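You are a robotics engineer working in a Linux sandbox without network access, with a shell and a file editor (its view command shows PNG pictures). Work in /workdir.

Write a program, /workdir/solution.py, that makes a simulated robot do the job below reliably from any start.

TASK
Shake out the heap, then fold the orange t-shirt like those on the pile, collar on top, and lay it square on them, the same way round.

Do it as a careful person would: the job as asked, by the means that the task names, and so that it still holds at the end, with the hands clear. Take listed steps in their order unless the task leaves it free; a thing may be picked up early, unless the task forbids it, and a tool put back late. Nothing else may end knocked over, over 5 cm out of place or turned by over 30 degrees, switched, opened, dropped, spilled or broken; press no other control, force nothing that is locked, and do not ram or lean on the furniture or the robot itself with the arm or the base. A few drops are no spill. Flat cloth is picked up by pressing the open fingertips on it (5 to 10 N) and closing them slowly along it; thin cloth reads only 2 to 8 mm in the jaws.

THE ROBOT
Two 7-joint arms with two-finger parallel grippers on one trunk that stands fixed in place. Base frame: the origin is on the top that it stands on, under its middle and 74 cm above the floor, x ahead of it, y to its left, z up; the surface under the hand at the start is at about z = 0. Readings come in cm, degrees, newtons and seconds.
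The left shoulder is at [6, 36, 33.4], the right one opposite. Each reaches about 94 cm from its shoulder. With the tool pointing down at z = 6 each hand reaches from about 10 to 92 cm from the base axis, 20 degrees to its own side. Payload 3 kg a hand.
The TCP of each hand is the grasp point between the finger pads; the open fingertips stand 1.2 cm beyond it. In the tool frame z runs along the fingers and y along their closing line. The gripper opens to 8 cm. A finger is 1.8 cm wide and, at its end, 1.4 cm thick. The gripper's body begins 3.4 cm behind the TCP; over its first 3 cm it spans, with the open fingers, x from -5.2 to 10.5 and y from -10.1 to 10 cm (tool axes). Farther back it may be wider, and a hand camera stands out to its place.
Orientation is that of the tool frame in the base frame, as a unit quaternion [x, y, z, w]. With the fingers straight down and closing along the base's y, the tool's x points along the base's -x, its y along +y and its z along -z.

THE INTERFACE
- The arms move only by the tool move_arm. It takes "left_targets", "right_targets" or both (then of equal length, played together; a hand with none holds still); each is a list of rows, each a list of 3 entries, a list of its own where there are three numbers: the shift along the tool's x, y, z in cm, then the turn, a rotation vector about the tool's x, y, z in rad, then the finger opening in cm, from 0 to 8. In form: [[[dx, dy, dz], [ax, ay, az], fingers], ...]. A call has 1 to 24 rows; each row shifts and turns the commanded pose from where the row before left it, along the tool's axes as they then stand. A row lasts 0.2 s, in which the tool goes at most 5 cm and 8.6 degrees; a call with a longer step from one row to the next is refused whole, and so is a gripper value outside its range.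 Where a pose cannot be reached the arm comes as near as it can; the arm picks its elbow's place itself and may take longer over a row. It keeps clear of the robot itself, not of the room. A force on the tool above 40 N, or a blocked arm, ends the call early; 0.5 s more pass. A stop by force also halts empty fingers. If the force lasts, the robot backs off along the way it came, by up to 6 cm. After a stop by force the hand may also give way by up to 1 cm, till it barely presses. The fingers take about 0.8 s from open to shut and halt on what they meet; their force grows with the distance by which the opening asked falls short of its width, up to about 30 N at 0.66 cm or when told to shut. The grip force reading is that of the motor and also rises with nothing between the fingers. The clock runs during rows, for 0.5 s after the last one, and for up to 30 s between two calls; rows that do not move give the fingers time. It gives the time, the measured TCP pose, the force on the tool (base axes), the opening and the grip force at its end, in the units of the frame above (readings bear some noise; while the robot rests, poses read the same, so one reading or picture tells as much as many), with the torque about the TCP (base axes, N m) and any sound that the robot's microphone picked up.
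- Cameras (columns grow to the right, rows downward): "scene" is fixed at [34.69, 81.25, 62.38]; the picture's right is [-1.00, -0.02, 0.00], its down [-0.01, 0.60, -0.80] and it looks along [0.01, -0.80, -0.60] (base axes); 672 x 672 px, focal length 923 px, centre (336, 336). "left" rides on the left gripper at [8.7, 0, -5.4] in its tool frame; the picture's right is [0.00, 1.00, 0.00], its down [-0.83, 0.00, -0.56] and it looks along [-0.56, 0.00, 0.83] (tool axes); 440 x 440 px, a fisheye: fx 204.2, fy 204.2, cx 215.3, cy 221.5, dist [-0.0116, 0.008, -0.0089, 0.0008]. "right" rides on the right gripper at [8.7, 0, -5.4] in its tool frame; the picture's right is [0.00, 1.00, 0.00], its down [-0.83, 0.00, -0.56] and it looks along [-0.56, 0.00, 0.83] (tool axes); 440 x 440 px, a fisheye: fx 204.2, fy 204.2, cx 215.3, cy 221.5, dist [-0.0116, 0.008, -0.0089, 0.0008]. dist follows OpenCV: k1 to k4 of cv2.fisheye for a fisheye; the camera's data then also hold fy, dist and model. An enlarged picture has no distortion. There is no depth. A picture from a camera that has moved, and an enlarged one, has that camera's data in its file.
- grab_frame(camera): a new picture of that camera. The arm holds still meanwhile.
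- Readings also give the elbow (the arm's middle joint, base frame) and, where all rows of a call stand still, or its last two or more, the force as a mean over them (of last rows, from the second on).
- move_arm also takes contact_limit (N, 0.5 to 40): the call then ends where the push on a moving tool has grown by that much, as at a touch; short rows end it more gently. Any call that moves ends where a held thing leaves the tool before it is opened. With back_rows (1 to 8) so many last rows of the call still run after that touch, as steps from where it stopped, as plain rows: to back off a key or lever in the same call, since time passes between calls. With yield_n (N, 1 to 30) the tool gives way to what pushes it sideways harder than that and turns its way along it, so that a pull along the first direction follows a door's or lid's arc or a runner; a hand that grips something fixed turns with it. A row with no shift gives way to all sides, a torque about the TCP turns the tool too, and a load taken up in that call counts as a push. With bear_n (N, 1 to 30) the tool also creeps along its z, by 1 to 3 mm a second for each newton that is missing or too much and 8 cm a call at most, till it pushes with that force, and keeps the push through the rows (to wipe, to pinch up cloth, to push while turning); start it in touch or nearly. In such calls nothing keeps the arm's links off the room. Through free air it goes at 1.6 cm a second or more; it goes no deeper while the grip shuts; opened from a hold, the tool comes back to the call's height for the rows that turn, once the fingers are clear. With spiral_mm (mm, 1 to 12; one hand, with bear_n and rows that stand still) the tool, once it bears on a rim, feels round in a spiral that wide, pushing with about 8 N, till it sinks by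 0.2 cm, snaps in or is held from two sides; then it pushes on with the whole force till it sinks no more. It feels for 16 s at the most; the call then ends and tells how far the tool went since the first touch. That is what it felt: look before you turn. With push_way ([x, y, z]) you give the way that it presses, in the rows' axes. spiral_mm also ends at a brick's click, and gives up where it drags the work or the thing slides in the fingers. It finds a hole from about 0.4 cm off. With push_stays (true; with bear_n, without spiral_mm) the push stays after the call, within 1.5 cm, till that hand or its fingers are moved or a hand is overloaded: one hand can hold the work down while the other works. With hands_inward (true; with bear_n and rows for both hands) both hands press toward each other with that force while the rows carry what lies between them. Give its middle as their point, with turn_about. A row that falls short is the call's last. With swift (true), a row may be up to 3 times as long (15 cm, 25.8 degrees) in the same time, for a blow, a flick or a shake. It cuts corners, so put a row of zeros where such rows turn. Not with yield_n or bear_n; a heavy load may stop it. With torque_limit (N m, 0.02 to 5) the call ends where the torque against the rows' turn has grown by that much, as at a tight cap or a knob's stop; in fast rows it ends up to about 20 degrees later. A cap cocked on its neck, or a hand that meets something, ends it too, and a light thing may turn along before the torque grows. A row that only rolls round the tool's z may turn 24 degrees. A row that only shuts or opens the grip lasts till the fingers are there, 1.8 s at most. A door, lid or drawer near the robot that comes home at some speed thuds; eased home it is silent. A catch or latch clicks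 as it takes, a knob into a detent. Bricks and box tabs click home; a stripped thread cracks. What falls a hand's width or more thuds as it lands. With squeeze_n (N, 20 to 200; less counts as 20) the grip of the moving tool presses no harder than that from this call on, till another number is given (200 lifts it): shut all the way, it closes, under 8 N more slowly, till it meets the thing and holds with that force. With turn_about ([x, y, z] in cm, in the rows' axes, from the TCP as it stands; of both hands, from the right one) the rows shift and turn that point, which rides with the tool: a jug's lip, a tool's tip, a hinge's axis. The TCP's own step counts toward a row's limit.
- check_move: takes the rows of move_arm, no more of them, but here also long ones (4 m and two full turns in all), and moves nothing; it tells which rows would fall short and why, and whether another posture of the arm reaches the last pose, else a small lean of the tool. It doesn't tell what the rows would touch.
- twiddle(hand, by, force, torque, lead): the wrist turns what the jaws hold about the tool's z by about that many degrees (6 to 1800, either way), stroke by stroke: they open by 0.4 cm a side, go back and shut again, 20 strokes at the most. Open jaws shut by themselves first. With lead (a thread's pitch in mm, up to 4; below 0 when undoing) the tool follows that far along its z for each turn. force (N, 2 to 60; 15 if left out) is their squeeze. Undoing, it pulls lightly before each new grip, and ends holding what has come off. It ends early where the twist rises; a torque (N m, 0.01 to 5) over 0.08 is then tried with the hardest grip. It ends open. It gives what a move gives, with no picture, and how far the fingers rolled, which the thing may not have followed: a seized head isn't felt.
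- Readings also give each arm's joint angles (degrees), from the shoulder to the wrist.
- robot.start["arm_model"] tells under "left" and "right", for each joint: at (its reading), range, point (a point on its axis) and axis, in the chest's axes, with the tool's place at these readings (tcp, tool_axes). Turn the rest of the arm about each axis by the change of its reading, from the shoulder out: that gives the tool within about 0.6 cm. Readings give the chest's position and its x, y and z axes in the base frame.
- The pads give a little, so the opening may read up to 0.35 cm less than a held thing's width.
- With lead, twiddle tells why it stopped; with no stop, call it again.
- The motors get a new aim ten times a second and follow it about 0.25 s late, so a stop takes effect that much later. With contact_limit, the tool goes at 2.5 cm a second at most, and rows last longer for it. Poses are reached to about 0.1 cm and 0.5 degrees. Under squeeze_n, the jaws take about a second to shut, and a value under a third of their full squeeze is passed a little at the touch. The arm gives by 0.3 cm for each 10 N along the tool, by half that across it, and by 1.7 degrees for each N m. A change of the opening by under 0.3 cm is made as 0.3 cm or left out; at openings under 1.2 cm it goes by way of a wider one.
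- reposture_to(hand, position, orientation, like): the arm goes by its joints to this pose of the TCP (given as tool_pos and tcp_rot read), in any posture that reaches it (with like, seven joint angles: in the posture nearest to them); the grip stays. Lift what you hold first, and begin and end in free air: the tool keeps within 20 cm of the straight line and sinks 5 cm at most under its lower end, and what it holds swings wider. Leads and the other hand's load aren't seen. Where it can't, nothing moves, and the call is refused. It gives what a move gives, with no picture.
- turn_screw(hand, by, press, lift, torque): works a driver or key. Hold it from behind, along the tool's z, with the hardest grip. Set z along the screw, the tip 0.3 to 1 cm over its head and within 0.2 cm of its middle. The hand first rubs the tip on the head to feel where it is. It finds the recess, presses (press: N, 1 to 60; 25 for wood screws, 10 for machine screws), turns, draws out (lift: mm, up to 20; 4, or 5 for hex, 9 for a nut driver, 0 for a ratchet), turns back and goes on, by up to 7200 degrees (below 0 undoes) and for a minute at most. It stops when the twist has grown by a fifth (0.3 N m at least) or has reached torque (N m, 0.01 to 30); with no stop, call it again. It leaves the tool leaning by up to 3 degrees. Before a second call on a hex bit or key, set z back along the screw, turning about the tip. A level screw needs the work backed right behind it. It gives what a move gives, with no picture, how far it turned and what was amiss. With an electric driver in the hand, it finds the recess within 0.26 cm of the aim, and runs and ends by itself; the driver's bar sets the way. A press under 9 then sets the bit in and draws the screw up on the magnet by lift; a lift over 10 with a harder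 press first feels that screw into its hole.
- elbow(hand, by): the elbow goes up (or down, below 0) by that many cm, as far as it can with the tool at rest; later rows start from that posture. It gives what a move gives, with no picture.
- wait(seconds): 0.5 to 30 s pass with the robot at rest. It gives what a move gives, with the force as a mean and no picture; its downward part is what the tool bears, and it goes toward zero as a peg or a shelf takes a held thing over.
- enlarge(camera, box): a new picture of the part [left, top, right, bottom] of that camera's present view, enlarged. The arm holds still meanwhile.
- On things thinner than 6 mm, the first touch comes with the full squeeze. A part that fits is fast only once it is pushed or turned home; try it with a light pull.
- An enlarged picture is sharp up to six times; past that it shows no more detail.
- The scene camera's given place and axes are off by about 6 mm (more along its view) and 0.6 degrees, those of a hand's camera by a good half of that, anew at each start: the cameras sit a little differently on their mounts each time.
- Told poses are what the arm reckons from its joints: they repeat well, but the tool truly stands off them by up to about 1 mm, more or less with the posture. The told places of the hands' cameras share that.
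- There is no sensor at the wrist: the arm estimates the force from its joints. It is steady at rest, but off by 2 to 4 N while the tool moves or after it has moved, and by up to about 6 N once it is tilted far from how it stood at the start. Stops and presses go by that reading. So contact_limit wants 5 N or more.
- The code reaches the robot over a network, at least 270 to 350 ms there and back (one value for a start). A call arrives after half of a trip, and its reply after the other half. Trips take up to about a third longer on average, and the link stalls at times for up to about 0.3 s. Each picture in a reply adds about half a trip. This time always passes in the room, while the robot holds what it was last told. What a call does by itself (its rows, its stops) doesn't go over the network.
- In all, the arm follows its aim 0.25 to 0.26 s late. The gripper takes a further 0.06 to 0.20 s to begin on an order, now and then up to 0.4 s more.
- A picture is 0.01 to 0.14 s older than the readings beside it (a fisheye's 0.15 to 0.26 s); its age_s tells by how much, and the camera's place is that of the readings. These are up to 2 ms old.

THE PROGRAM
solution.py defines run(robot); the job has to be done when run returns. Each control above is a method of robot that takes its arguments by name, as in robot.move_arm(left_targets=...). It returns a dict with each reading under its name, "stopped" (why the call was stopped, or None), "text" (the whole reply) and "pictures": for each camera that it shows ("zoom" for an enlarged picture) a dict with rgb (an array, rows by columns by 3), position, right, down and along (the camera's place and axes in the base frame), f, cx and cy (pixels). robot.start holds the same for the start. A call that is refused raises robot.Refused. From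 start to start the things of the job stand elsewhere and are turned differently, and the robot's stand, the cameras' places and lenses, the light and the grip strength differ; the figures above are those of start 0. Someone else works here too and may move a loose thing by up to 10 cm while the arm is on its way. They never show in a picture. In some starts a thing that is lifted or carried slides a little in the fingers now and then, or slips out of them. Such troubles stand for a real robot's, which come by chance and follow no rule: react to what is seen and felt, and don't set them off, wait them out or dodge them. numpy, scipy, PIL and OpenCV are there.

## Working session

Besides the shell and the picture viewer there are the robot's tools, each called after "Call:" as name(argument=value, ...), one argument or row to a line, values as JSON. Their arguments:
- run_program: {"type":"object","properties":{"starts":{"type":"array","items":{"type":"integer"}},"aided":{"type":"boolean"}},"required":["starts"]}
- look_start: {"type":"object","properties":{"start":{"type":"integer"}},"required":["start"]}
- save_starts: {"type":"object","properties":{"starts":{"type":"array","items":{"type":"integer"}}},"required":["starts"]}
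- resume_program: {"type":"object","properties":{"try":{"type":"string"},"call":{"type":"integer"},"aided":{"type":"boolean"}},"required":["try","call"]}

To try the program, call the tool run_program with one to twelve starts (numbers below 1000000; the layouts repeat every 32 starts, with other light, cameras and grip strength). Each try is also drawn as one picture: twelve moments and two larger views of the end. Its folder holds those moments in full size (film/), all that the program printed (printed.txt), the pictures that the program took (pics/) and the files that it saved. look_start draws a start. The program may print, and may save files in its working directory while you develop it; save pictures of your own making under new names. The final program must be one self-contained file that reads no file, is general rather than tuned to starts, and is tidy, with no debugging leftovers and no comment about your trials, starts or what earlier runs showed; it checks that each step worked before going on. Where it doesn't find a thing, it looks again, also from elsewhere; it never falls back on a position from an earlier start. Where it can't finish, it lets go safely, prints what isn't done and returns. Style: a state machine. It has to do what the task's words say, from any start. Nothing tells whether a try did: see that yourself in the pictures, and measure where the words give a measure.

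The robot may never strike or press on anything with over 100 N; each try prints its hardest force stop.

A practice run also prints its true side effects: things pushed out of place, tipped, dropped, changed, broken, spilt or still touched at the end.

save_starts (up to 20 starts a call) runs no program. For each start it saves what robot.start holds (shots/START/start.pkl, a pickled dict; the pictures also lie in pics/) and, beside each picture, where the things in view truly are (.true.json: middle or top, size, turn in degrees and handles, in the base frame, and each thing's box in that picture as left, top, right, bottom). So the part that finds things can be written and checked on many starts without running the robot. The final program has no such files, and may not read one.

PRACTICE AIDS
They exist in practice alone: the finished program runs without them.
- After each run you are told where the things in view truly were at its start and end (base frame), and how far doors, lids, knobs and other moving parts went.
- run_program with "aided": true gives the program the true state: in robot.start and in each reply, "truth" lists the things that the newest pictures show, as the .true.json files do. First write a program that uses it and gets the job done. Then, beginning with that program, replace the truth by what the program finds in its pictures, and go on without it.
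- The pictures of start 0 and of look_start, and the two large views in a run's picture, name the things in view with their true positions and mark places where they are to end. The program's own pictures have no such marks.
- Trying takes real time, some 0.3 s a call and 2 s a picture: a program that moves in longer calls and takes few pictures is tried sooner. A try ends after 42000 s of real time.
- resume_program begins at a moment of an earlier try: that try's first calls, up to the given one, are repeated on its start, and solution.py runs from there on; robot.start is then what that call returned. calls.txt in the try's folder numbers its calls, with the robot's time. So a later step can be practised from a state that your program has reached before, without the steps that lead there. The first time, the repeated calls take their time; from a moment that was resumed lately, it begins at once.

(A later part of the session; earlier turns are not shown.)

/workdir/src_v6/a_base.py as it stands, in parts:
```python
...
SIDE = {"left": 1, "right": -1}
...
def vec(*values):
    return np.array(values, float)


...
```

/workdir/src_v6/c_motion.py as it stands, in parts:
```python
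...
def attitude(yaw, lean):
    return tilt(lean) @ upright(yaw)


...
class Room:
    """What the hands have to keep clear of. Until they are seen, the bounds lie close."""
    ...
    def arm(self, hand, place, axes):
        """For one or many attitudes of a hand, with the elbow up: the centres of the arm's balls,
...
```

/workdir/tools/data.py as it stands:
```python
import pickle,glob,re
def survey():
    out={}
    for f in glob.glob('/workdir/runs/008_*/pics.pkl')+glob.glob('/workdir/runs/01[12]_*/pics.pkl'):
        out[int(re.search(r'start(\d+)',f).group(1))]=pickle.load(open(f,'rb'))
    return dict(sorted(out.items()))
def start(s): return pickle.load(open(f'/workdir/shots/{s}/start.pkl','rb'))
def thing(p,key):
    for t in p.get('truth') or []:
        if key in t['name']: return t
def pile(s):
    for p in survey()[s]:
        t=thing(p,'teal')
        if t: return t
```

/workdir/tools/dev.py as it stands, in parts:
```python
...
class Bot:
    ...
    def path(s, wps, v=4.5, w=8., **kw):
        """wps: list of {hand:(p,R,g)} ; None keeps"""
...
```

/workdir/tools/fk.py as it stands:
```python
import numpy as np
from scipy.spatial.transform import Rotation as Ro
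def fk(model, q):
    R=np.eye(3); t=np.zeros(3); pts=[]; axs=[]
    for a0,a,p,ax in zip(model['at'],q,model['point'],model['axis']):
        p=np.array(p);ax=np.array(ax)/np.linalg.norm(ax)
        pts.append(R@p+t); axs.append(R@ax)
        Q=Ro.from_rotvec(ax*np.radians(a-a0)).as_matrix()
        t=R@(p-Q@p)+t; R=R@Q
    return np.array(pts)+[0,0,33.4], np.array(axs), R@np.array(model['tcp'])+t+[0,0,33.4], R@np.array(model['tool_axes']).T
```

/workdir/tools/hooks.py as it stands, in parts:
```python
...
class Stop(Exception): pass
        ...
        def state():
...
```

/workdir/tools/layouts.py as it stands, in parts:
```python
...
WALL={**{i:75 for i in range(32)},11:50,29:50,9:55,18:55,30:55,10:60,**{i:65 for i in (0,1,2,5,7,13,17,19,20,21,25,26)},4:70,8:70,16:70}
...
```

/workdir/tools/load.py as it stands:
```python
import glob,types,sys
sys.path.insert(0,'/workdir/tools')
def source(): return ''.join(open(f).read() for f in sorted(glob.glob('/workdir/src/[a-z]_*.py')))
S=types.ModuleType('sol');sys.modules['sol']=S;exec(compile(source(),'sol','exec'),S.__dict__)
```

```bash
cd /workdir; python3 - <<'E'
import sys;sys.path.insert(0,'/workdir/tools')
import glob,pickle,re
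from layouts import WALL
for run in ('025','026','027'):
  out=[]
  for d in sorted(glob.glob(f'runs/{run}_start*')):
    s=int(d.split('start')[1]);f=sorted(glob.glob(d+'/state*.pkl'),key=lambda x:int(re.findall(r'state(\d+)',x)[0]))[1]
    r=pickle.load(open(f,'rb'))['room'];out.append('%d:%+.1f'%(WALL[s%32],r['wall']-WALL[s%32]))
  print(out)
E
cat tools/t_survey.py | head -30; cat tools/t_edges.py; python3 tools/t_edges.py 027 | grep -v check | cut -c1-200
```

```text
['65:+0.2', '65:-0.7', '75:-0.8', '65:+0.2', '55:-0.7', '60:-0.3', '50:+0.2', '75:-0.3', '70:-1.2', '75:+0.5', '50:-0.5', '55:-0.2']
['65:-0.3', '65:-0.5', '75:+0.0', '65:-0.3', '65:-0.5', '55:+0.0', '60:+0.2', '50:-0.2', '75:+0.0', '70:-0.7', '75:-1.0', '50:+0.2']
['65:+0.7', '65:-1.2', '75:-0.2', '70:-1.2', '70:+0.3', '55:+0.2', '60:-0.3', '75:+0.0', '65:-0.5', '65:+0.3', '65:-0.3', '50:-0.8']
from load import S;from data import *;from layouts import WALL
import numpy as np,cv2
np.set_printoptions(precision=1,suppress=True,linewidth=200)
ims=[];hs=[];o=[]
for s,P in survey().items():
    st=start(s)['pictures']
    tc={h:S.PlanView(st[h],0,(22,48,-10,50)).table_colour for h in S.HANDS}
    c=st['right']['position']
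    wall=S.table_end(S.PlanView(st['right'],0,(c[0]-5,110,c[1]-15,c[1]+15),tc['right']),0,1)
    le=S.table_end(S.PlanView(P[0],0,(16,45,20,100),tc['left']),1,1)
    re=S.table_end(S.PlanView(P[1],0,(16,45,-100,-20),tc['right']),1,-1)
    w2=S.table_end(S.PlanView(P[1],0,(30,110,-20,10),tc['right']),0,1)
    o.append('%d: %d %.1f %.1f %.1f %.1f'%(s,WALL[s],wall,w2,le,re))
    if len(P)==4 and s in(0,14,17,29):
        v=S.PlanView(P[2],4.0,(10,wall,re,0),tc['right']);b=S.find_pile(v);v=S.PlanView(P[2],4.0,(b.centre[0]-18,b.centre[0]+18,b.centre[1]-18,b.centre[1]+18),tc['right'])
        im=cv2.resize(v.rgb,None,fx=2,fy=2,interpolation=cv2.INTER_CUBIC)
        for q in v.blobs(v.teal(),100)[0].outline[::4]: cv2.circle(im,tuple((v.pixels(q)[::-1]*2+.5).round().astype(int).tolist()),1,(255,0,0),-1)
        ims.append(im[:430,:430])
    if len(P)==4 and s in(0,6,14,16,17,18,23,29):
        c=thing(P[3],'orange');v=S.PlanView(P[3],0.6,(c['centre'][0]-18,c['centre'][0]+18,c['centre'][1]-18,c['centre'][1]+18),tc['left'])
        sh=v.blobs(v.orange(),100)[0];im=cv2.resize(v.rgb,None,fx=2,fy=2,interpolation=cv2.INTER_CUBIC);px=lambda q:tuple((v.pixels(q[:2])[::-1]*2+.5).round().astype(int).tolist())
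        for i in sh.corners(2.0,40): cv2.circle(im,px(sh.outline[i]),2,(255,255,0),-1);cv2.putText(im,'%d/%d'%(sh.turning(2)[i],sh.turning(4)[i]),px(sh.outline[i]),0,0.45,(255,255,0),1)
        for n,q in zip(('H0','H1','A','B','N'),c['own_corners']+[c['neck']]): cv2.putText(im,n,px(np.array(q)),0,0.45,(255,255,255),1);cv2.circle(im,px(np.array(q)),2,(255,255,255),-1)
        hs.append(im[:430,:430])
print(' | '.join(o))
cv2.imwrite('../viz/a.png',np.vstack([np.hstack(ims),np.hstack(hs[:4]),np.hstack(hs[4:])])[...,::-1])
# t_edges.py RUN : strip edges relative to the true neck, per inspect_sides picture
import sys,glob,pickle,re;sys.path.insert(0,'/workdir/tools')
from att import *
import data
np.set_printoptions(precision=1,suppress=True,linewidth=220,sign=' ')
for d in sorted(glob.glob(f'/workdir/runs/{sys.argv[1]}_start*')):
    if len(sys.argv)>2 and d.split('start')[1] not in sys.argv[2:]: continue
    P=[p for p in pickle.load(open(d+'/pics.pkl','rb')) if p['zoom'] and p['tag'] in('inspect_sides','inspect_packet','check')]
    C=list(calls(d));print('#',d[-8:]);last=0
    states={int(re.search(r'state(\d+)',f).group(1)):f for f in glob.glob(d+'/state*.pkl')}
    for p in P:
        O=data.thing(p,'orange');st=pickle.load(open(states[min(k for k in states if k>=p['call'])],'rb')) if any(k>=p['call'] for k in states) else None
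        if not O or not st: continue
        sp=st['spread'][2];out=st['shirt'][2]['outline'];n=np.array(O['neck'][:2]);f=sp['down']
        if p['tag']=='check': f=-st['packet'][2]['forward']
        l=S.left_of(f);dn,a=(out-n)@f,(out-n)@l
        E=lambda w:np.array([max(w*a[abs(dn-x)<.7],default=0) for x in (5,10,15,20,28,36)])
        mv=[o for o in C if last<o['n']<p['call'] and o['tag']=='fold_side'];g=''
        for i in range(1,len(mv)):
            for h in S.HANDS:
                if mv[i][h]['g']<1 and mv[i-1][h]['g']>2: g+=' %s %.0f: %.1f>%.1f g%.2f'%(h[0],(mv[i][h]['p'][:2]-n)@f,(mv[i][h]['p'][:2]-n)@l,(mv[min(i+1,len(mv)-1)][h]['p'][:2]-n)@l,mv[i][h]['g'])
        last=p['call']
        print('%3d'%p['call'],p['tag'][-5:],'neck %.1f %.1f'%tuple(n),'dtop %.1f'%((sp['top']-n)@l),'L',E(1),'R',E(-1),g)
# start416
 51 sides neck 16.2 2.0 dtop 0.0 L [ 15.8  18.2  17.1  15.   14.7  14.6] R [ 17.1  23.9  21.4  15.5  15.1  14.4] 
 62 sides neck 16.3 2.3 dtop 0.0 L [ 9.6  8.5  8.3  8.5  8.4  7.7] R [ 17.7  24.2  21.5  15.8  15.5  14.7]  l 37: 11.4>3.3 g0.40 r 13: 14.6>2.2 g0.42
 72 sides neck 16.3 2.3 dtop 0.0 L [ 9.7  8.7  8.7  9.1  9.1  8.5] R [ 8.5  8.4  8.2  7.9  7.7  8. ]  l 14: -19.6>3.5 g0.42 r 39: -11.5>-3.0 g0.27
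 82 sides neck 16.6 2.5 dtop 0.0 L [ 9.6  8.5  8.4  8.6  8.8  8.3] R [ 8.6  8.8  8.7  8.4  8.3  7.7] 
 93 sides neck 16.6 2.5 dtop 0.1 L [ 9.6  8.5  8.4  8.7  8.8  8.3] R [ 8.5  8.8  8.6  8.4  8.3  7.6] 
108 acket neck 17.2 3.0 dtop -0.4 L [ 9.5  8.4  8.   7.8  0.   0. ] R [  8.9  10.9  11.1  10.6   0.    0. ] 
# start417
 52 sides neck 13.3 2.9 dtop -0.6 L [ 17.2  19.   17.4  15.5  15.1  14. ] R [ 17.7  24.7  22.   15.7  15.9  15.3] 
 62 sides neck 13.4 3.0 dtop -0.8 L [ 7.9  7.7  7.4  7.2  7.2  6.8] R [ 18.6  24.9  22.   16.1  16.3  15.9]  l 39: 10.3>2.3 g0.42 r 13: 15.1>0.2 g0.42
 72 sides neck 13.5 2.8 dtop -0.6 L [ 8.   8.   7.8  7.5  7.6  7.1] R [ 8.5  8.3  8.3  8.1  8.1  7.9]  l 13: -20.2>2.8 g0.34 r 40: -12.9>-1.9 g0.28
 90 acket neck 14.4 2.9 dtop -0.7 L [ 7.9  7.6  7.2  0.   0.   0. ] R [ 9.1  9.3  9.2  0.   0.   0. ] 
102 acket neck 13.6 2.9 dtop -0.7 L [ 7.9  7.7  7.7  0.   0.   0. ] R [ 8.8  8.9  8.3  0.   0.   0. ] 
# start419
 61 sides neck 25.3 1.8 dtop 0.1 L [ 16.1  24.1  22.   15.4  15.5  15.1] R [ 16.8  23.9  22.3  15.3  14.7  13.4] 
 71 sides neck 25.4 1.9 dtop 0.2 L [ 7.9  7.8  7.6  7.6  7.8  8. ] R [ 18.6  25.   22.2  16.2  15.9  14.8]  l 38: 10.0>2.1 g0.20 r 14: 19.2>-3.2 g0.36
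 82 sides neck 25.6 1.7 dtop -0.0 L [ 7.9  8.   7.8  7.8  8.1  8.1] R [ 7.8  7.8  7.9  7.8  8.   7.8]  l 13: -20.2>4.2 g0.28 r 36: -11.8>-2.7 g0.28
 95 acket neck 25.6 1.7 dtop -0.0 L [ 7.9  8.9  9.   8.1  0.   0. ] R [ 7.8  7.8  7.9  8.   0.   0. ] 
# start420
# start424
 49 sides neck 19.2 0.6 dtop 0.5 L [ 18.7  25.4  22.4  16.5  16.1  16. ] R [ 16.9  18.6  17.1  15.1  15.2  15. ] 
 59 sides neck 19.2 0.5 dtop 0.6 L [ 8.7  8.7  8.4  8.6  8.7  8.7] R [ 16.9  18.5  17.1  15.   15.1  14.8]  l 38: 13.1>3.4 g0.39 r 13: 20.7>-2.2 g0.31
 69 sides neck 19.3 0.4 dtop 0.8 L [ 8.9  8.9  8.7  9.   9.3  9.1] R [ 8.7  8.4  8.3  8.1  7.8  7.4]  l 13: -14.8>-0.2 g0.48 r 39: -10.3>-1.9 g0.28
 83 acket neck 19.5 0.8 dtop 0.4 L [ 8.5  8.7  8.5  8.6  0.   0. ] R [ 8.8  8.6  8.5  8.7  0.   0. ] 
# start425
 51 sides neck 13.9 -3.2 dtop 0.2 L [ 16.1  18.8  17.6  15.5  14.9  14.4] R [ 15.4  22.6  21.3  14.6  14.8  13.3] 
 62 sides neck 15.1 -2.2 dtop 0.3 L [ 12.9  18.   16.6  14.   10.9   8.8] R [ 18.   24.3  20.9  15.8  15.8  13.3]  r 35: 10.7>4.5 g0.26
 72 sides neck 15.1 -2.2 dtop 0.3 L [ 9.4  9.4  9.5  9.2  9.5  8.9] R [ 18.   24.3  20.8  15.7  15.8  13.3]  r 13: 14.4>3.3 g0.50
 82 sides neck 15.4 -2.6 dtop 0.3 L [ 9.6  9.8  9.9  9.7  9.8  9.3] R [ 15.1  21.3  21.1  12.9  10.1   8.1]  l 35: -11.0>-4.0 g0.60
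 92 sides neck 15.4 -2.6 dtop 0.3 L [ 9.6  9.8  9.9  9.8  9.8  9.2] R [ 7.4  7.7  8.1  8.2  8.5  8.1]  l 14: -19.6>3.7 g0.28
106 acket neck 15.9 -2.9 dtop 0.6 L [  9.7  10.2  10.4  10.3   8.2   0. ] R [ 7.3  7.4  7.8  7.9  6.5  0. ] 
# start426
 62 sides neck 11.5 0.0 dtop 0.1 L [ 15.7  24.3  22.3  15.8  15.3  14.9] R [ 13.6  20.   20.   14.7  14.8  14.5] 
 73 sides neck 11.6 0.1 dtop 0.0 L [ 7.7  7.9  7.6  7.7  7.9  8. ] R [ 14.1  20.6  20.1  14.9  15.   14.7]  l 38: 11.4>4.5 g0.46 r 14: 19.9>-3.1 g0.43
 83 sides neck 11.7 0.0 dtop 0.2 L [ 8.   8.   8.   8.1  8.3  8.6] R [ 9.1  7.7  7.8  8.1  8.2  7.9]  l 14: -17.7>1.9 g0.30 r 39: -11.0>-3.3 g0.43
 95 sides neck 11.7 0.0 dtop 0.1 L [ 7.8  7.9  7.8  7.9  8.1  8.1] R [ 9.3  7.8  8.2  8.5  8.4  7.4] 
112 acket neck 12.1 0.1 dtop -0.0 L [ 7.7  7.8  8.1  7.6  0.   0. ] R [ 9.3  8.   9.3  9.3  0.   0. ] 
# start428
 50 sides neck 20.7 1.7 dtop -0.2 L [ 17.4  23.8  21.4  15.8  15.9  14.8] R [ 17.   24.1  21.9  15.6  15.6  15.5] 
 60 sides neck 20.8 1.8 dtop -0.1 L [ 7.4  7.4  7.2  7.2  7.4  7.4] R [ 17.2  24.3  21.9  15.5  15.5  15.4]  l 39: 11.4>2.8 g0.31 r 13: 19.6>-3.3 g0.33
 71 sides neck 20.8 1.7 dtop -0.1 L [ 7.4  7.5  7.4  7.5  7.5  7.5] R [ 8.1  8.1  8.1  7.9  7.6  7.4]  l 13: -20.1>3.9 g0.21 r 40: -11.6>-2.3 g0.36
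 86 acket neck 21.2 1.9 dtop -0.4 L [ 7.3  7.4  7.3  7.   0.   0. ] R [ 8.5  8.4  8.2  8.1  0.   0. ] 
 99 acket neck 21.0 1.7 dtop -0.2 L [ 7.7  7.9  8.1  5.7  0.   0. ] R [ 8.5  8.   7.4  6.6  0.   0. ] 
# start433
 49 sides neck 12.7 2.4 dtop 0.1 L [ 18.1  24.1  21.8  16.3  16.   15.1] R [ 17.5  23.7  20.9  15.3  15.3  14.8] 
 59 sides neck 13.0 2.7 dtop 0.3 L [ 7.7  7.7  7.6  7.6  7.7  7.8] R [ 18.   24.1  21.   15.3  15.2  14.6]  l 38: 11.5>3.9 g0.38 r 12: 20.1>-3.1 g0.32
 69 sides neck 13.0 2.6 dtop 0.0 L [ 7.7  7.7  7.5  7.5  7.4  7.4] R [ 7.7  7.7  7.6  7.7  7.4  7. ]  l 12: -19.8>3.8 g0.34 r 39: -12.3>-2.4 g0.38
 82 acket neck 13.1 2.6 dtop -0.0 L [ 7.8  7.6  7.5  6.9  0.   0. ] R [ 8.   8.   7.8  7.5  0.   0. ] 
 94 acket neck 12.6 2.7 dtop -0.1 L [ 8.1  7.8  8.   0.5  0.   0. ] R [ 8.   7.8  7.4  4.9  0.   0. ] 
# start435
 49 sides neck 17.5 -2.2 dtop 0.8 L [ 18.2  18.4  17.   15.6  15.5  14.1] R [ 14.9  22.   20.8  13.6  13.4  13.4] 
 59 sides neck 17.3 -2.2 dtop 0.9 L [ 10.8  10.6   9.9   9.9   9.3   8.1] R [ 15.5  22.7  20.8  14.1  14.2  14.4]  l 37: 10.5>4.7 g0.35 r 13: 14.7>4.0 g0.35
 69 sides neck 17.5 -2.2 dtop 0.9 L [ 10.9  10.9   9.9   9.9   9.4   8.3] R [ 6.6  7.   6.9  6.8  6.8  6.7]  l 13: -19.3>4.2 g0.41 r 37: -11.4>-1.4 g0.61
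 84 acket neck 17.6 -2.3 dtop 1.0 L [ 10.8  10.9  11.3  10.7   0.    0. ] R [ 6.5  7.   7.   6.9  0.   0. ] 
# start437
 74 sides neck 29.9 7.0 dtop -0.5 L [ 17.   18.5  16.9  15.1   0.    0. ] R [ 15.6  22.8  21.7  16.4   0.    0. ] 
# start445
 67 sides neck 12.1 0.6 dtop 0.3 L [ 16.5  24.3  22.5  16.1  15.3  15.3] R [ 15.7  22.6  20.9  14.7  14.5  13.9] 
 79 sides neck 12.6 1.3 dtop -0.3 L [ 11.8  16.6  21.1  18.    8.9   8.6] R [ 17.5  23.5  21.4  15.6  15.6  14.9]  r 32: 11.2>3.9 g0.42
 90 sides neck 12.5 1.1 dtop 0.7 L [ 7.9  8.8  8.9  9.3  9.5  9.9] R [ 16.3  23.   21.   14.9  14.7  14. ]  r 13: 16.8>0.3 g0.25
100 sides neck 12.8 0.6 dtop 0.8 L [ 8.3  8.9  9.2  9.5  9.6  9.8] R [ 12.1  16.3  19.4  15.4   7.6   6.9]  l 31: -11.9>-2.6 g0.32
111 sides neck 12.8 0.6 dtop 0.8 L [ 8.3  8.9  9.2  9.5  9.6  9.9] R [ 6.3  7.3  7.8  7.6  7.6  6.9]  l 14: -15.5>0.7 g0.29
121 sides neck 13.0 0.9 dtop 0.9 L [  8.3   9.1   9.3   9.8   8.9  10.9] R [ 6.3  7.3  7.8  7.7  7.6  6.7] 
133 sides neck 13.1 1.0 dtop 0.8 L [  8.    8.6   8.7   8.9   8.7  10.3] R [ 6.7  7.8  8.4  8.4  7.1  8. ] 
145 acket neck 12.9 0.7 dtop 1.1 L [ 8.4  9.2  9.5  9.8 10.5 -2.1] R [ 6.3  7.3  7.6  7.3  6.9  6.4] 
147 sides neck 12.9 0.7 dtop 0.8 L [ 8.2  9.   9.3  9.4  9.6 -3. ] R [ 6.5  7.7  8.2  7.9  7.6  7.2] 
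163 acket neck 12.8 0.8 dtop 0.7 L [  8.1   8.9   9.    8.9  11.5   0. ] R [ 6.5  7.7  8.3  8.1  7.7  0. ] 
165 sides neck 12.8 0.8 dtop 0.9 L [  7.9   8.5   8.4   8.4  10.4   0. ] R [ 6.9  8.4  9.   9.   9.   0. ] 
178 acket neck 12.2 0.7 dtop 0.9 L [ 7.7  8.4  8.2  9.7  3.8  0. ] R [ 6.9  8.2  8.9  8.8  5.6  0. ] 
```

```bash
cd /workdir; for s in 416 417 419 424 426 428 433 435; do echo $s; grep -A3 "== inspect_packet\|== check" runs/027_start$s/notes.txt | grep -v "^==\|^--" | cut -c1-150; done; python3 tools/final.py 027 s=13 per=4; python3 tools/att.py 027 stack 428 433 424 | cut -c1-150
```

```text
416
   packet Box(centre=([27.5,  2.2]), forward=([-1. ,  0.2]), length=(21.45), width=(18.54))
   excess 1.0 off [ 0.9 38.4] turn 159.6 pile 21.7 17.6 sun False
   open 0.26 top 5.6 neck [17.2, 3.0, 0.5]
   packet Box(centre=([ 34.9, -34.3]), forward=([1. , 0.3]), length=(23.32), width=(19.04))
   excess 1.0 off [0.7 1.1] turn 4.0 pile 21.7 17.6 sun [-13.    2.9]
   open 0.3 top 8.2 neck [45.3, -28.6, 3.0]
417
   packet Box(centre=([23.4,  1.7]), forward=([-1. ,  0.1]), length=(19.57), width=(16.58))
   excess 0.7 off [-7.5 40. ] turn 173.8 pile 21.2 17.1 sun False
   open 0.22 top 5.9 neck [14.4, 2.9, 0.2]
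   packet Box(centre=([22.3,  2. ]), forward=([-1. ,  0.1]), length=(19.12), width=(16.28))
   excess 0.3 off [-8.6 40.3] turn 176.7 pile 21.2 17.1 sun False
   open 0.21 top 6.1 neck [13.6, 2.9, 0.2]
   packet Box(centre=([ 30.5, -38.5]), forward=([1. , 0.1]), length=(21.18), width=(17.15))
   excess 2.5 off [-0.6 -0.2] turn 2.9 pile 21.2 17.1 sun [-13.5   2.5]
   open 0.25 top 9.6 neck [40.2, -32.6, 4.8]
419
   packet Box(centre=([36.1,  3.3]), forward=([-1. , -0.2]), length=(22.86), width=(16.32))
   excess 0.7 off [-23.3  36.4] turn -160.0 pile 21.4 17.4 sun False
   open 0.24 top 6.6 neck [25.6, 1.7, 0.2]
   packet Box(centre=([ 51.2, -37.3]), forward=([ 1. , -0.2]), length=(21.86), width=(16.39))
   excess 0.7 off [-0.8 -0.5] turn -3.3 pile 21.4 17.4 sun [-12.1  -0.9]
   open 0.23 top 9.1 neck [60.4, -39.6, 4.3]
424
   packet Box(centre=([29.9,  1.1]), forward=([-1. , -0.1]), length=(21.67), width=(17.08))
   excess 0.3 off [12.5 35.4] turn -198.1 pile 21.8 17.7 sun False
   open 0.25 top 7.8 neck [19.5, 0.8, 0.3]
   packet Box(centre=([ 29.6, -36.1]), forward=([0.9, 0.4]), length=(22.80), width=(16.62))
   excess 0.8 off [-1.1  0.7] turn 4.3 pile 21.8 17.7 sun [-12.9   1. ]
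   open 0.25 top 9.3 neck [39.2, -30.2, 4.3]
426
   packet Box(centre=([23.2, -0. ]), forward=([-1., -0.]), length=(21.39), width=(16.62))
   excess 0.5 off [ 3.6 38.5] turn -199.0 pile 21.1 17.2 sun False
   open 0.25 top 6.4 neck [12.1, 0.1, 0.2]
   packet Box(centre=([ 33.1, -37.4]), forward=([0.9, 0.4]), length=(23.89), width=(16.50))
   excess 2.9 off [-0.2  0. ] turn 0.7 pile 21.1 17.2 sun [-13.1   0.6]
   open 0.28 top 10.1 neck [43.0, -31.4, 4.3]
428
   packet Box(centre=([31.2,  1. ]), forward=([-1.,  0.]), length=(21.23), width=(15.61))
   excess 0.3 off [-8.3 49.5] turn 169.6 pile 21.0 17.0 sun False
   open 0.24 top 4.5 neck [21.2, 1.9, 0.2]
   packet Box(centre=([31. ,  1.3]), forward=([-1., -0.]), length=(20.80), width=(15.65))
   excess 0.3 off [-8.6 49.8] turn -186.8 pile 21.0 17.0 sun False
   open 0.23 top 4.7 neck [21.0, 1.7, 0.2]
   packet Box(centre=([ 46.1, -45.6]), forward=([1. , 0.2]), length=(20.73), width=(14.43))
   excess 0.9 off [-0.9  1.1] turn 4.3 pile 21.0 17.0 sun [-12.   1.]
   open 0.21 top 9.4 neck [53.5, -42.2, 4.3]
433
   packet Box(centre=([22.1,  2. ]), forward=([-1. ,  0.1]), length=(21.45), width=(15.39))
   excess 0.3 off [-33.9  34. ] turn 204.0 pile 21.3 17.3 sun False
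   open 0.22 top 5.0 neck [13.1, 2.6, 0.2]
   packet Box(centre=([21.3,  2.4]), forward=([-1.,  0.]), length=(21.04), width=(15.52))
   excess 0.4 off [-34.7  34. ] turn 205.1 pile 21.3 17.3 sun False
   open 0.22 top 4.7 neck [12.6, 2.7, 0.2]
   packet Box(centre=([ 36.3, -44.2]), forward=([ 0.9, -0.5]), length=(19.94), width=(15.82))
   excess 1.0 off [-0.  -0.5] turn -2.7 pile 21.3 17.3 sun [-11.5   1.3]
   open 0.22 top 9.1 neck [44.4, -46.9, 4.3]
435
   packet Box(centre=([27.8, -0.3]), forward=([-1., -0.]), length=(21.15), width=(17.84))
   excess 0.5 off [-9.7 42.3] turn -190.7 pile 21.8 17.7 sun False
   open 0.24 top 6.2 neck [17.6, -2.3, 0.3]
   packet Box(centre=([ 45.9, -39.8]), forward=([1. , 0.2]), length=(22.65), width=(16.97))
   excess 0.7 off [ 0.2 -0.1] turn 2.9 pile 21.8 17.7 sun [-13.5   0. ]
   open 0.25 top 9.0 neck [55.8, -37.2, 4.3]
(832, 1560, 3)
# start424
 84 203.8 n3  (36.1, -6.9,38.0) y   1 l( 10,  0) g8.01 F(-0.7,-0.3,-0.5) | (36.2,-36.0,38.0) y   1 l( 10,  1) g8.01 F( 0.3, 1.3,-0.3)
 85 208.7 n0  (36.1, -7.0,37.9) y   0 l( 10,  0) g8.01 F(-1.0,-1.0,-1.9) | (36.1,-36.0,38.0) y   1 l( 10,  1) g8.01 F( 0.5, 1.2,-0.3)
 86 214.2 n19 (38.1,  7.8,13.2) y -87 l( 10, 10) g5.88 F(-0.1,-0.8,-0.8) | (39.0, -4.7,13.0) y -88 l( 10,-34) g6.30 F( 0.0, 1.5, 0.9)
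 87 216.1 n5  (38.6,  8.0, 3.6) y -87 l( 10,  5) g5.88 F(-0.7,-1.5,-1.2) | (39.8, -6.8, 4.0) y -88 l( 16,-41) g6.30 F( 0.2, 1.3, 1.3)
 88 217.5 n3  (38.4,  7.9, 2.4) y -87 l( 11,  5) g5.85 F( 0.6, 0.0, 1.0) | (39.6, -6.2, 3.3) y -87 l( 16,-40) g6.30 F(-1.3, 0.7, 1.3)
 89 219.9 n8  (35.7,  7.6, 2.0) y -86 l( 10,  6) g0.87 F( 2.4,-1.2, 4.6) | (36.5, -5.5, 2.8) y -87 l( 15,-41) g0.78 F( 1.0,-0.7, 0.8)
 90 225.2 n18 (40.3,-25.7,28.0) y -69 l( -5, 10) g0.81 F(-1.7, 0.8,-0.5) | (45.0,-37.8,28.3) y -68 l( 11,-30) g0.78 F( 0.7,-0.2, 0.6)
 91 229.9 n15 (22.7,-32.5, 8.8) y -69 l( 35, 10) g0.78 F( 0.5,-1.2,-1.8) | (27.5,-44.7, 8.7) y -69 l( 25,-25) g0.76 F( 1.2, 0.7, 1.2)
 92 232.7 n6  (24.5,-32.1,11.2) y -70 l( 35, 10) g3.56 F(-1.1,-0.9,-2.9) | (28.6,-46.0,11.1) y -69 l( 25,-25) g3.47 F(-0.3, 0.1, 0.7)
 93 233.9 n2  (24.5,-32.0,17.2) y -69 l( 35, 10) g3.56 F(-0.8, 0.0,-2.4) | (28.7,-45.9,17.2) y -69 l( 25,-25) g3.47 F( 0.8, 0.5, 0.1)
# start428
 87 218.4 n17 (39.6,  6.8,13.0) y -91 l( 10, 15) g5.92 F(-0.2,-0.3, 1.3) | (39.9, -5.2,13.0) y -92 l(  9,-35) g6.76 F(-0.7,-2.9, 0.8)
 88 220.3 n5  (40.0,  6.7, 3.6) y -91 l( 10,  1) g5.92 F( 0.3, 0.2, 0.5) | (40.3, -7.7, 3.9) y -93 l(  9,-45) g6.76 F(-2.2,-1.4, 2.3)
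 89 221.8 n3  (39.9,  6.7, 2.5) y -92 l( 11, -0) g5.92 F( 0.1,-0.8,-0.3) | (40.2, -7.4, 3.6) y -91 l(  9,-45) g6.76 F(-1.5,-2.2, 0.2)
 90 224.2 n8  (37.2,  6.7, 2.2) y -92 l( 10,  0) g0.83 F( 1.3, 0.8, 3.9) | (37.2, -7.0, 3.6) y -92 l(  9,-44) g0.00 F( 0.4,-2.9, 1.1)
100 256.4 n17 (38.7,  7.5,13.0) y -89 l( 10,  5) g5.80 F(-0.2, 0.2, 0.3) | (39.5, -4.4,13.1) y  91 l( 20,-20) g6.70 F(-0.3,-2.4,-0.5)
101 258.4 n5  (39.1,  7.6, 3.5) y -87 l( 10, -0) g5.80 F(-1.0, 0.6, 0.2) | (40.5, -5.7, 4.1) y  93 l( 15,-25) g6.70 F(-0.4,-1.2,-1.0)
102 259.8 n3  (38.9,  7.6, 2.5) y -88 l( 11, -1) g5.80 F( 0.0, 0.4,-0.8) | (40.2, -5.3, 3.2) y  92 l( 15,-26) g6.70 F( 0.3,-1.1, 0.1)
103 262.9 n8  (36.2,  7.5, 2.1) y -88 l( 10,  0) g0.85 F( 1.1, 0.0, 5.3) | (36.8, -4.8, 2.4) y  92 l( 15,-26) g0.78 F(-0.1,-1.7,-0.4)
104 268.7 n24 (54.3,-39.1,27.2) y -82 l(-24, 39) g0.81 F( 1.8,-1.3, 0.1) | (56.8,-51.4,27.7) y  98 l(  1,-10) g0.74 F(-2.0, 1.1, 0.5)
105 272.1 n11 (39.4,-41.5, 7.4) y -80 l(-11, 30) g0.82 F( 1.4,-0.9, 1.0) | (41.3,-54.0, 7.3) y 100 l(  5, -5) g0.75 F(-0.4, 2.3, 2.2)
106 275.1 n6  (38.9,-40.0, 9.9) y -81 l(-10, 31) g3.52 F( 0.4, 0.1,-0.8) | (41.5,-54.3,10.2) y  99 l(  5, -5) g3.50 F(-0.3,-0.5,-1.8)
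107 276.3 n2  (38.8,-40.0,15.8) y -81 l(-10, 24) g3.52 F(-0.6, 0.8,-0.7) | (41.5,-54.3,16.3) y  98 l(  5, -5) g3.50 F(-0.7, 0.8, 0.4)
# start433
 83 193.0 n17 (31.1,  7.5,12.9) y -93 l(  9,  5) g5.88 F( 1.6,-0.1, 1.4) | (30.6, -4.4,13.0) y -94 l( 14,-40) g6.20 F(-1.7, 1.1, 0.9)
 84 194.8 n5  (31.4,  7.2, 3.6) y -93 l( 10, -6) g5.88 F( 0.9, 1.2, 0.2) | (31.1, -7.5, 3.8) y -93 l( 10,-51) g6.20 F(-2.2, 1.1, 0.9)
 85 196.2 n3  (31.2,  7.4, 2.6) y -93 l( 11, -5) g5.88 F(-0.6, 1.7,-0.3) | (30.9, -6.8, 3.3) y -93 l( 10,-50) g6.20 F(-2.0, 1.1, 1.2)
 86 199.1 n8  (28.5,  7.6, 2.2) y -93 l( 10, -5) g0.86 F( 2.9,-0.5, 5.2) | (28.0, -5.5, 3.0) y -94 l( 10,-49) g0.00 F(-0.5, 0.2, 0.9)
 95 224.4 n17 (29.7,  7.9,12.9) y  88 l( 15, 25) g5.80 F( 0.7, 0.3, 0.2) | (29.4, -4.0,12.9) y  88 l( 15,-30) g6.50 F( 0.8, 0.4, 1.1)
 96 226.2 n5  (30.6,  9.7, 4.0) y  88 l( 15, 30) g5.80 F(-0.3,-0.2, 3.3) | (30.4, -5.8, 4.3) y  89 l( 15,-31) g6.50 F(-0.3, 0.0, 0.8)
 97 227.6 n3  (30.4,  9.5, 3.7) y  87 l( 16, 30) g5.80 F( 0.8, 0.6, 2.1) | (30.2, -5.4, 3.7) y  88 l( 16,-30) g6.50 F(-0.3, 0.7, 1.5)
 98 230.0 n8  (27.6,  9.1, 3.3) y  88 l( 15, 30) g0.66 F(-0.3, 0.1, 3.1) | (27.0, -4.5, 2.9) y  88 l( 15,-30) g0.65 F( 0.6, 0.4, 1.0)
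 99 236.1 n23 (46.6,-41.8,27.9) y  63 l( -5, 49) g0.62 F( 1.1,-0.6, 1.6) | (40.6,-53.3,27.7) y  63 l( -0, -5) g0.53 F( 0.3,-0.2,-0.4)
100 239.1 n11 (34.2,-35.4, 8.7) y  63 l( 14, 36) g0.62 F( 1.0,-0.1, 2.2) | (28.4,-46.6, 8.7) y  62 l( 20,-20) g0.50 F( 0.1, 0.8, 2.6)
101 246.3 n6  (34.9,-33.6,11.0) y  62 l( 15, 35) g3.52 F( 1.0,-0.5, 3.2) | (29.4,-47.6,11.3) y  63 l( 20,-20) g3.55 F( 0.3, 0.2, 0.6)
102 248.2 n2  (35.0,-33.6,17.0) y  62 l( 16, 34) g3.52 F( 0.9,-1.7, 0.3) | (29.4,-47.6,17.3) y  63 l( 20,-20) g3.55 F(-0.8, 0.3, 0.3)
```

View /workdir/viz/a.png

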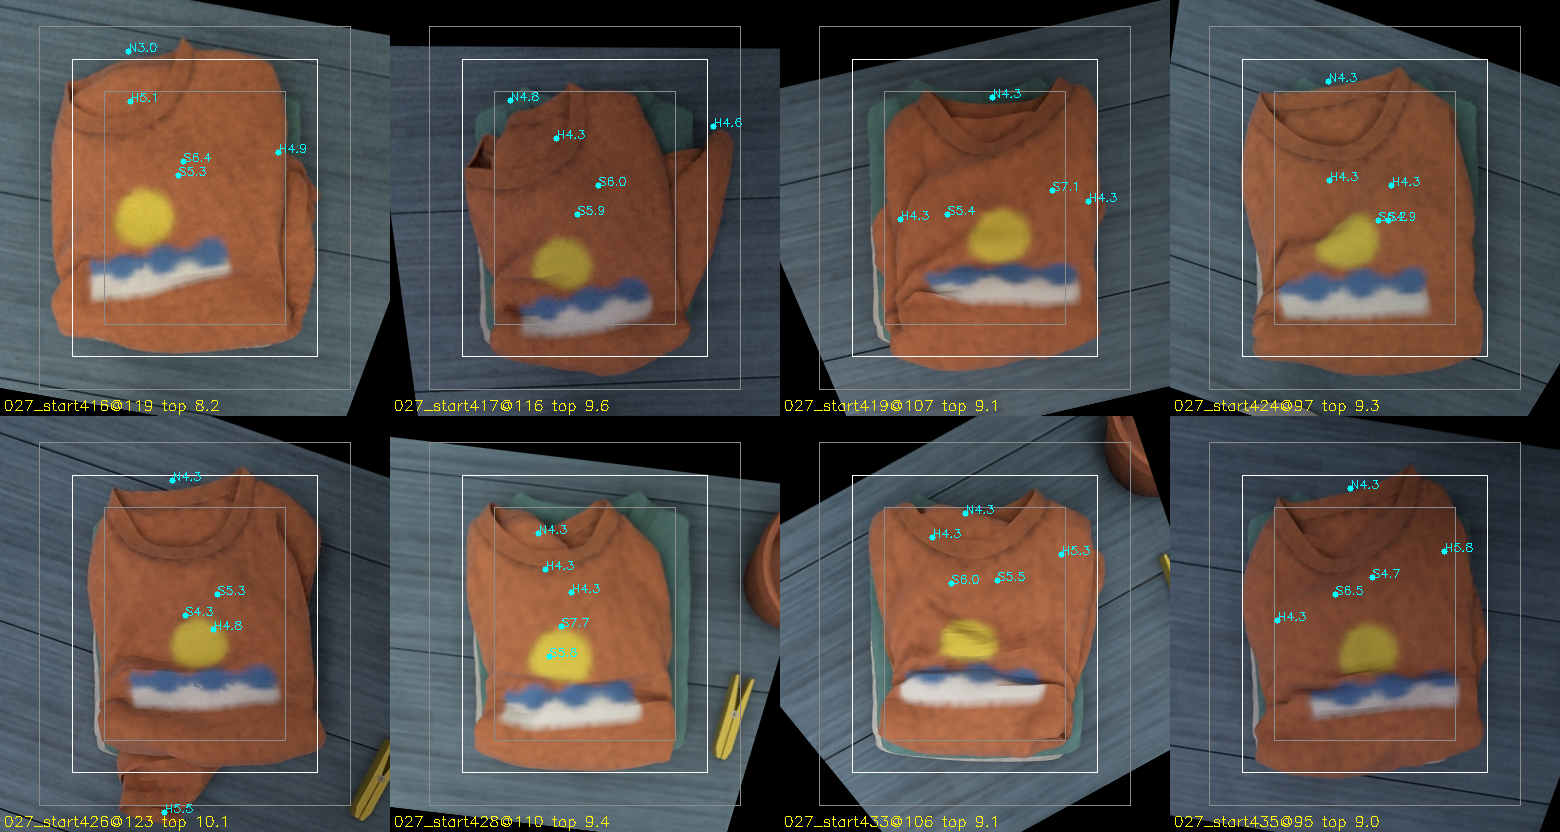

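```bash
cd /workdir; cp -r src src_v6_final 2>/dev/null; rm -rf src_v6_final; cat > /tmp/t3.py <<'E'
import sys;sys.path.insert(0,'/workdir/tools')
from load import S
import numpy as np
R=S.Room({'left':S.vec(6,36,33.4),'right':S.vec(6,-36,33.4)},75,55,-77)
for x in (16,26,32,40,52,60):
  for y in (0,5):
    out=[]
    for span in (12.5,13.3,14,15):
        for s in range(0,45):
            B=[R.arm(h,S.vec(x,y+S.SIDE[h]*span/2,2.2),S.attitude(-90*S.SIDE[h],(10 if x<45 else 5,S.SIDE[h]*s)))[0] for h in S.HANDS]
            d=S.cdist(*B)-S.BALLS_APART
            if d.min()>1.0: break
        out.append((s,tuple(int(k) for k in np.unravel_index(d.argmin(),d.shape))))
    print(x,y,out)
E
python3 /tmp/t3.py; python3 tools/att.py 027 fold_hem 428 433 424| cut -c1-150
```

```text
16 0 [(26, (22, 22)), (24, (22, 22)), (22, (22, 22)), (20, (22, 22))]
16 5 [(23, (22, 22)), (22, (22, 22)), (21, (22, 22)), (20, (22, 22))]
26 0 [(30, (22, 22)), (29, (22, 22)), (29, (22, 22)), (27, (22, 22))]
26 5 [(30, (22, 22)), (29, (22, 22)), (28, (22, 22)), (27, (22, 22))]
32 0 [(30, (22, 22)), (28, (22, 22)), (27, (22, 22)), (26, (22, 22))]
32 5 [(29, (22, 22)), (28, (22, 22)), (27, (22, 22)), (25, (22, 22))]
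40 0 [(28, (22, 22)), (26, (22, 22)), (25, (22, 22)), (23, (22, 22))]
40 5 [(27, (22, 22)), (26, (22, 22)), (24, (22, 22)), (23, (22, 22))]
52 0 [(27, (22, 22)), (25, (22, 22)), (24, (22, 22)), (22, (22, 22))]
52 5 [(26, (22, 22)), (25, (22, 22)), (24, (22, 22)), (22, (22, 22))]
60 0 [(25, (22, 22)), (23, (22, 22)), (22, (22, 22)), (20, (22, 22))]
60 5 [(24, (22, 22)), (23, (22, 22)), (21, (22, 22)), (19, (22, 22))]
# start424
 70 172.5 n21 (59.3,  8.6,13.1) y -87 l( -9,  5) g6.05 F(-1.5,-0.9,-0.7) | (59.8, -3.0,12.9) y  92 l(-10,-30) g5.99 F( 0.0, 0.1, 1.5)
 71 175.8 n8  (59.3,  9.6, 3.0) y -88 l(  0, 25) g6.05 F( 0.4,-0.8, 0.9) | (59.0, -3.1, 3.9) y  93 l(-14, -4) g5.99 F( 0.7, 0.7, 2.9)
 72 177.2 n3  (59.3,  9.2, 2.1) y -88 l(  0, 25) g6.05 F(-0.7, 0.9,-1.8) | (59.1, -3.0, 3.5) y  93 l(-15, -6) g5.99 F( 0.7, 0.1, 1.2)
 73 180.3 n8  (56.8,  8.6, 1.9) y -87 l( -1, 25) g0.48 F( 1.4, 1.8, 2.2) | (56.9, -3.0, 2.5) y  93 l(-15, -5) g0.31 F( 2.0, 0.2, 1.8)
 74 185.0 n15 (27.3,  7.5, 4.7) y -88 l( 25, 15) g0.48 F(-0.6,-1.1, 0.4) | (27.9, -4.9, 4.8) y  92 l(  5,-11) g0.28 F(-0.2,-0.2, 1.2)
 75 187.2 n6  (28.6,  8.3, 7.3) y -88 l( 24, 16) g3.05 F(-1.1, 0.0,-0.2) | (28.1, -5.3, 7.8) y  93 l(  5,-10) g3.00 F( 2.2, 0.8, 1.1)
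 76 188.6 n2  (28.6,  8.3,13.3) y -87 l( 25, 16) g3.05 F(-2.7,-1.9,-1.3) | (28.1, -5.3,13.8) y  93 l( 10, -5) g3.00 F( 0.0,-0.9,-0.2)
# start428
 72 175.8 n21 (61.6,  5.5,13.0) y -93 l(  5, 10) g6.01 F(-1.2, 0.1, 0.3) | (61.6, -5.5,13.1) y -93 l(  3,-40) g6.57 F( 0.3,-1.2, 1.2)
 73 177.7 n5  (61.8,  5.9, 3.1) y -93 l(  5, 10) g6.01 F( 0.2,-0.4, 0.1) | (61.8, -7.3, 3.5) y -92 l(  6,-40) g6.57 F(-0.9,-2.2, 0.4)
 74 179.2 n3  (61.7,  5.8, 2.1) y -92 l(  5, 10) g6.01 F( 0.3, 0.7, 0.2) | (61.7, -7.0, 3.1) y -92 l(  5,-40) g6.57 F(-2.4,-1.3, 1.4)
 75 182.2 n8  (59.2,  5.7, 1.8) y -91 l(  5, 10) g0.62 F( 1.6,-0.7, 3.6) | (58.7, -6.2, 2.9) y -93 l(  5,-40) g0.36 F(-1.0,-2.9, 0.9)
 76 186.0 n14 (28.2,  7.2, 4.6) y -93 l( 20, 10) g0.52 F(-1.2,-1.3, 0.7) | (27.8, -4.6, 4.8) y -92 l( 21,-40) g0.36 F( 0.2,-3.4,-0.4)
 77 197.7 n6  (29.1,  7.7, 7.4) y -92 l( 19, 10) g3.02 F(-1.7, 1.2, 1.1) | (28.7, -6.5, 7.0) y -92 l( 20,-40) g2.96 F( 0.1,-2.5,-0.3)
 78 199.0 n2  (29.2,  7.8,13.4) y -93 l( 20, 10) g3.02 F(-1.6,-0.7, 0.7) | (28.7, -6.5,12.9) y -92 l( 20,-40) g2.96 F(-1.0,-0.4,-0.2)
# start433
 70 163.6 n19 (52.4,  6.6,13.0) y -92 l( -0, 10) g5.80 F( 0.8, 0.4, 1.0) | (52.7, -4.7,12.9) y -94 l( -0,-40) g7.36 F(-1.6,-0.7, 0.0)
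 71 165.4 n5  (52.6,  6.6, 3.1) y -93 l(  5,  5) g5.80 F(-2.1, 0.6, 1.2) | (52.6, -6.2, 3.1) y -92 l(  0,-40) g7.36 F(-0.8, 0.2, 0.7)
 72 166.8 n3  (52.5,  6.6, 2.4) y -93 l(  5,  5) g5.80 F( 1.4, 0.8, 0.8) | (52.6, -5.7, 2.5) y -92 l(  1,-40) g7.36 F( 1.0, 0.0, 1.1)
 73 169.2 n8  (49.9,  6.5, 1.8) y -93 l(  4,  5) g0.44 F( 1.1, 0.7, 3.0) | (49.4, -4.7, 2.0) y -93 l(  0,-40) g0.48 F( 0.9, 0.6, 1.3)
 74 172.9 n14 (21.2,  8.2, 4.7) y -94 l( 25,  9) g0.43 F( 0.3,-0.9, 1.7) | (20.6, -3.5, 4.6) y -93 l( 30,-41) g0.40 F(-1.0, 0.4, 1.9)
 75 175.1 n6  (22.5,  8.7, 7.4) y -92 l( 24, 10) g2.98 F( 1.3,-0.1, 0.8) | (22.0, -5.4, 6.5) y -92 l( 29,-40) g3.00 F(-1.8, 0.9, 2.6)
 76 176.3 n2  (22.5,  8.8,13.4) y -93 l( 26, 10) g2.98 F( 1.1,-1.1, 0.5) | (22.0, -5.4,12.6) y -93 l( 30,-40) g3.00 F(-1.4, 0.7, 1.2)
```

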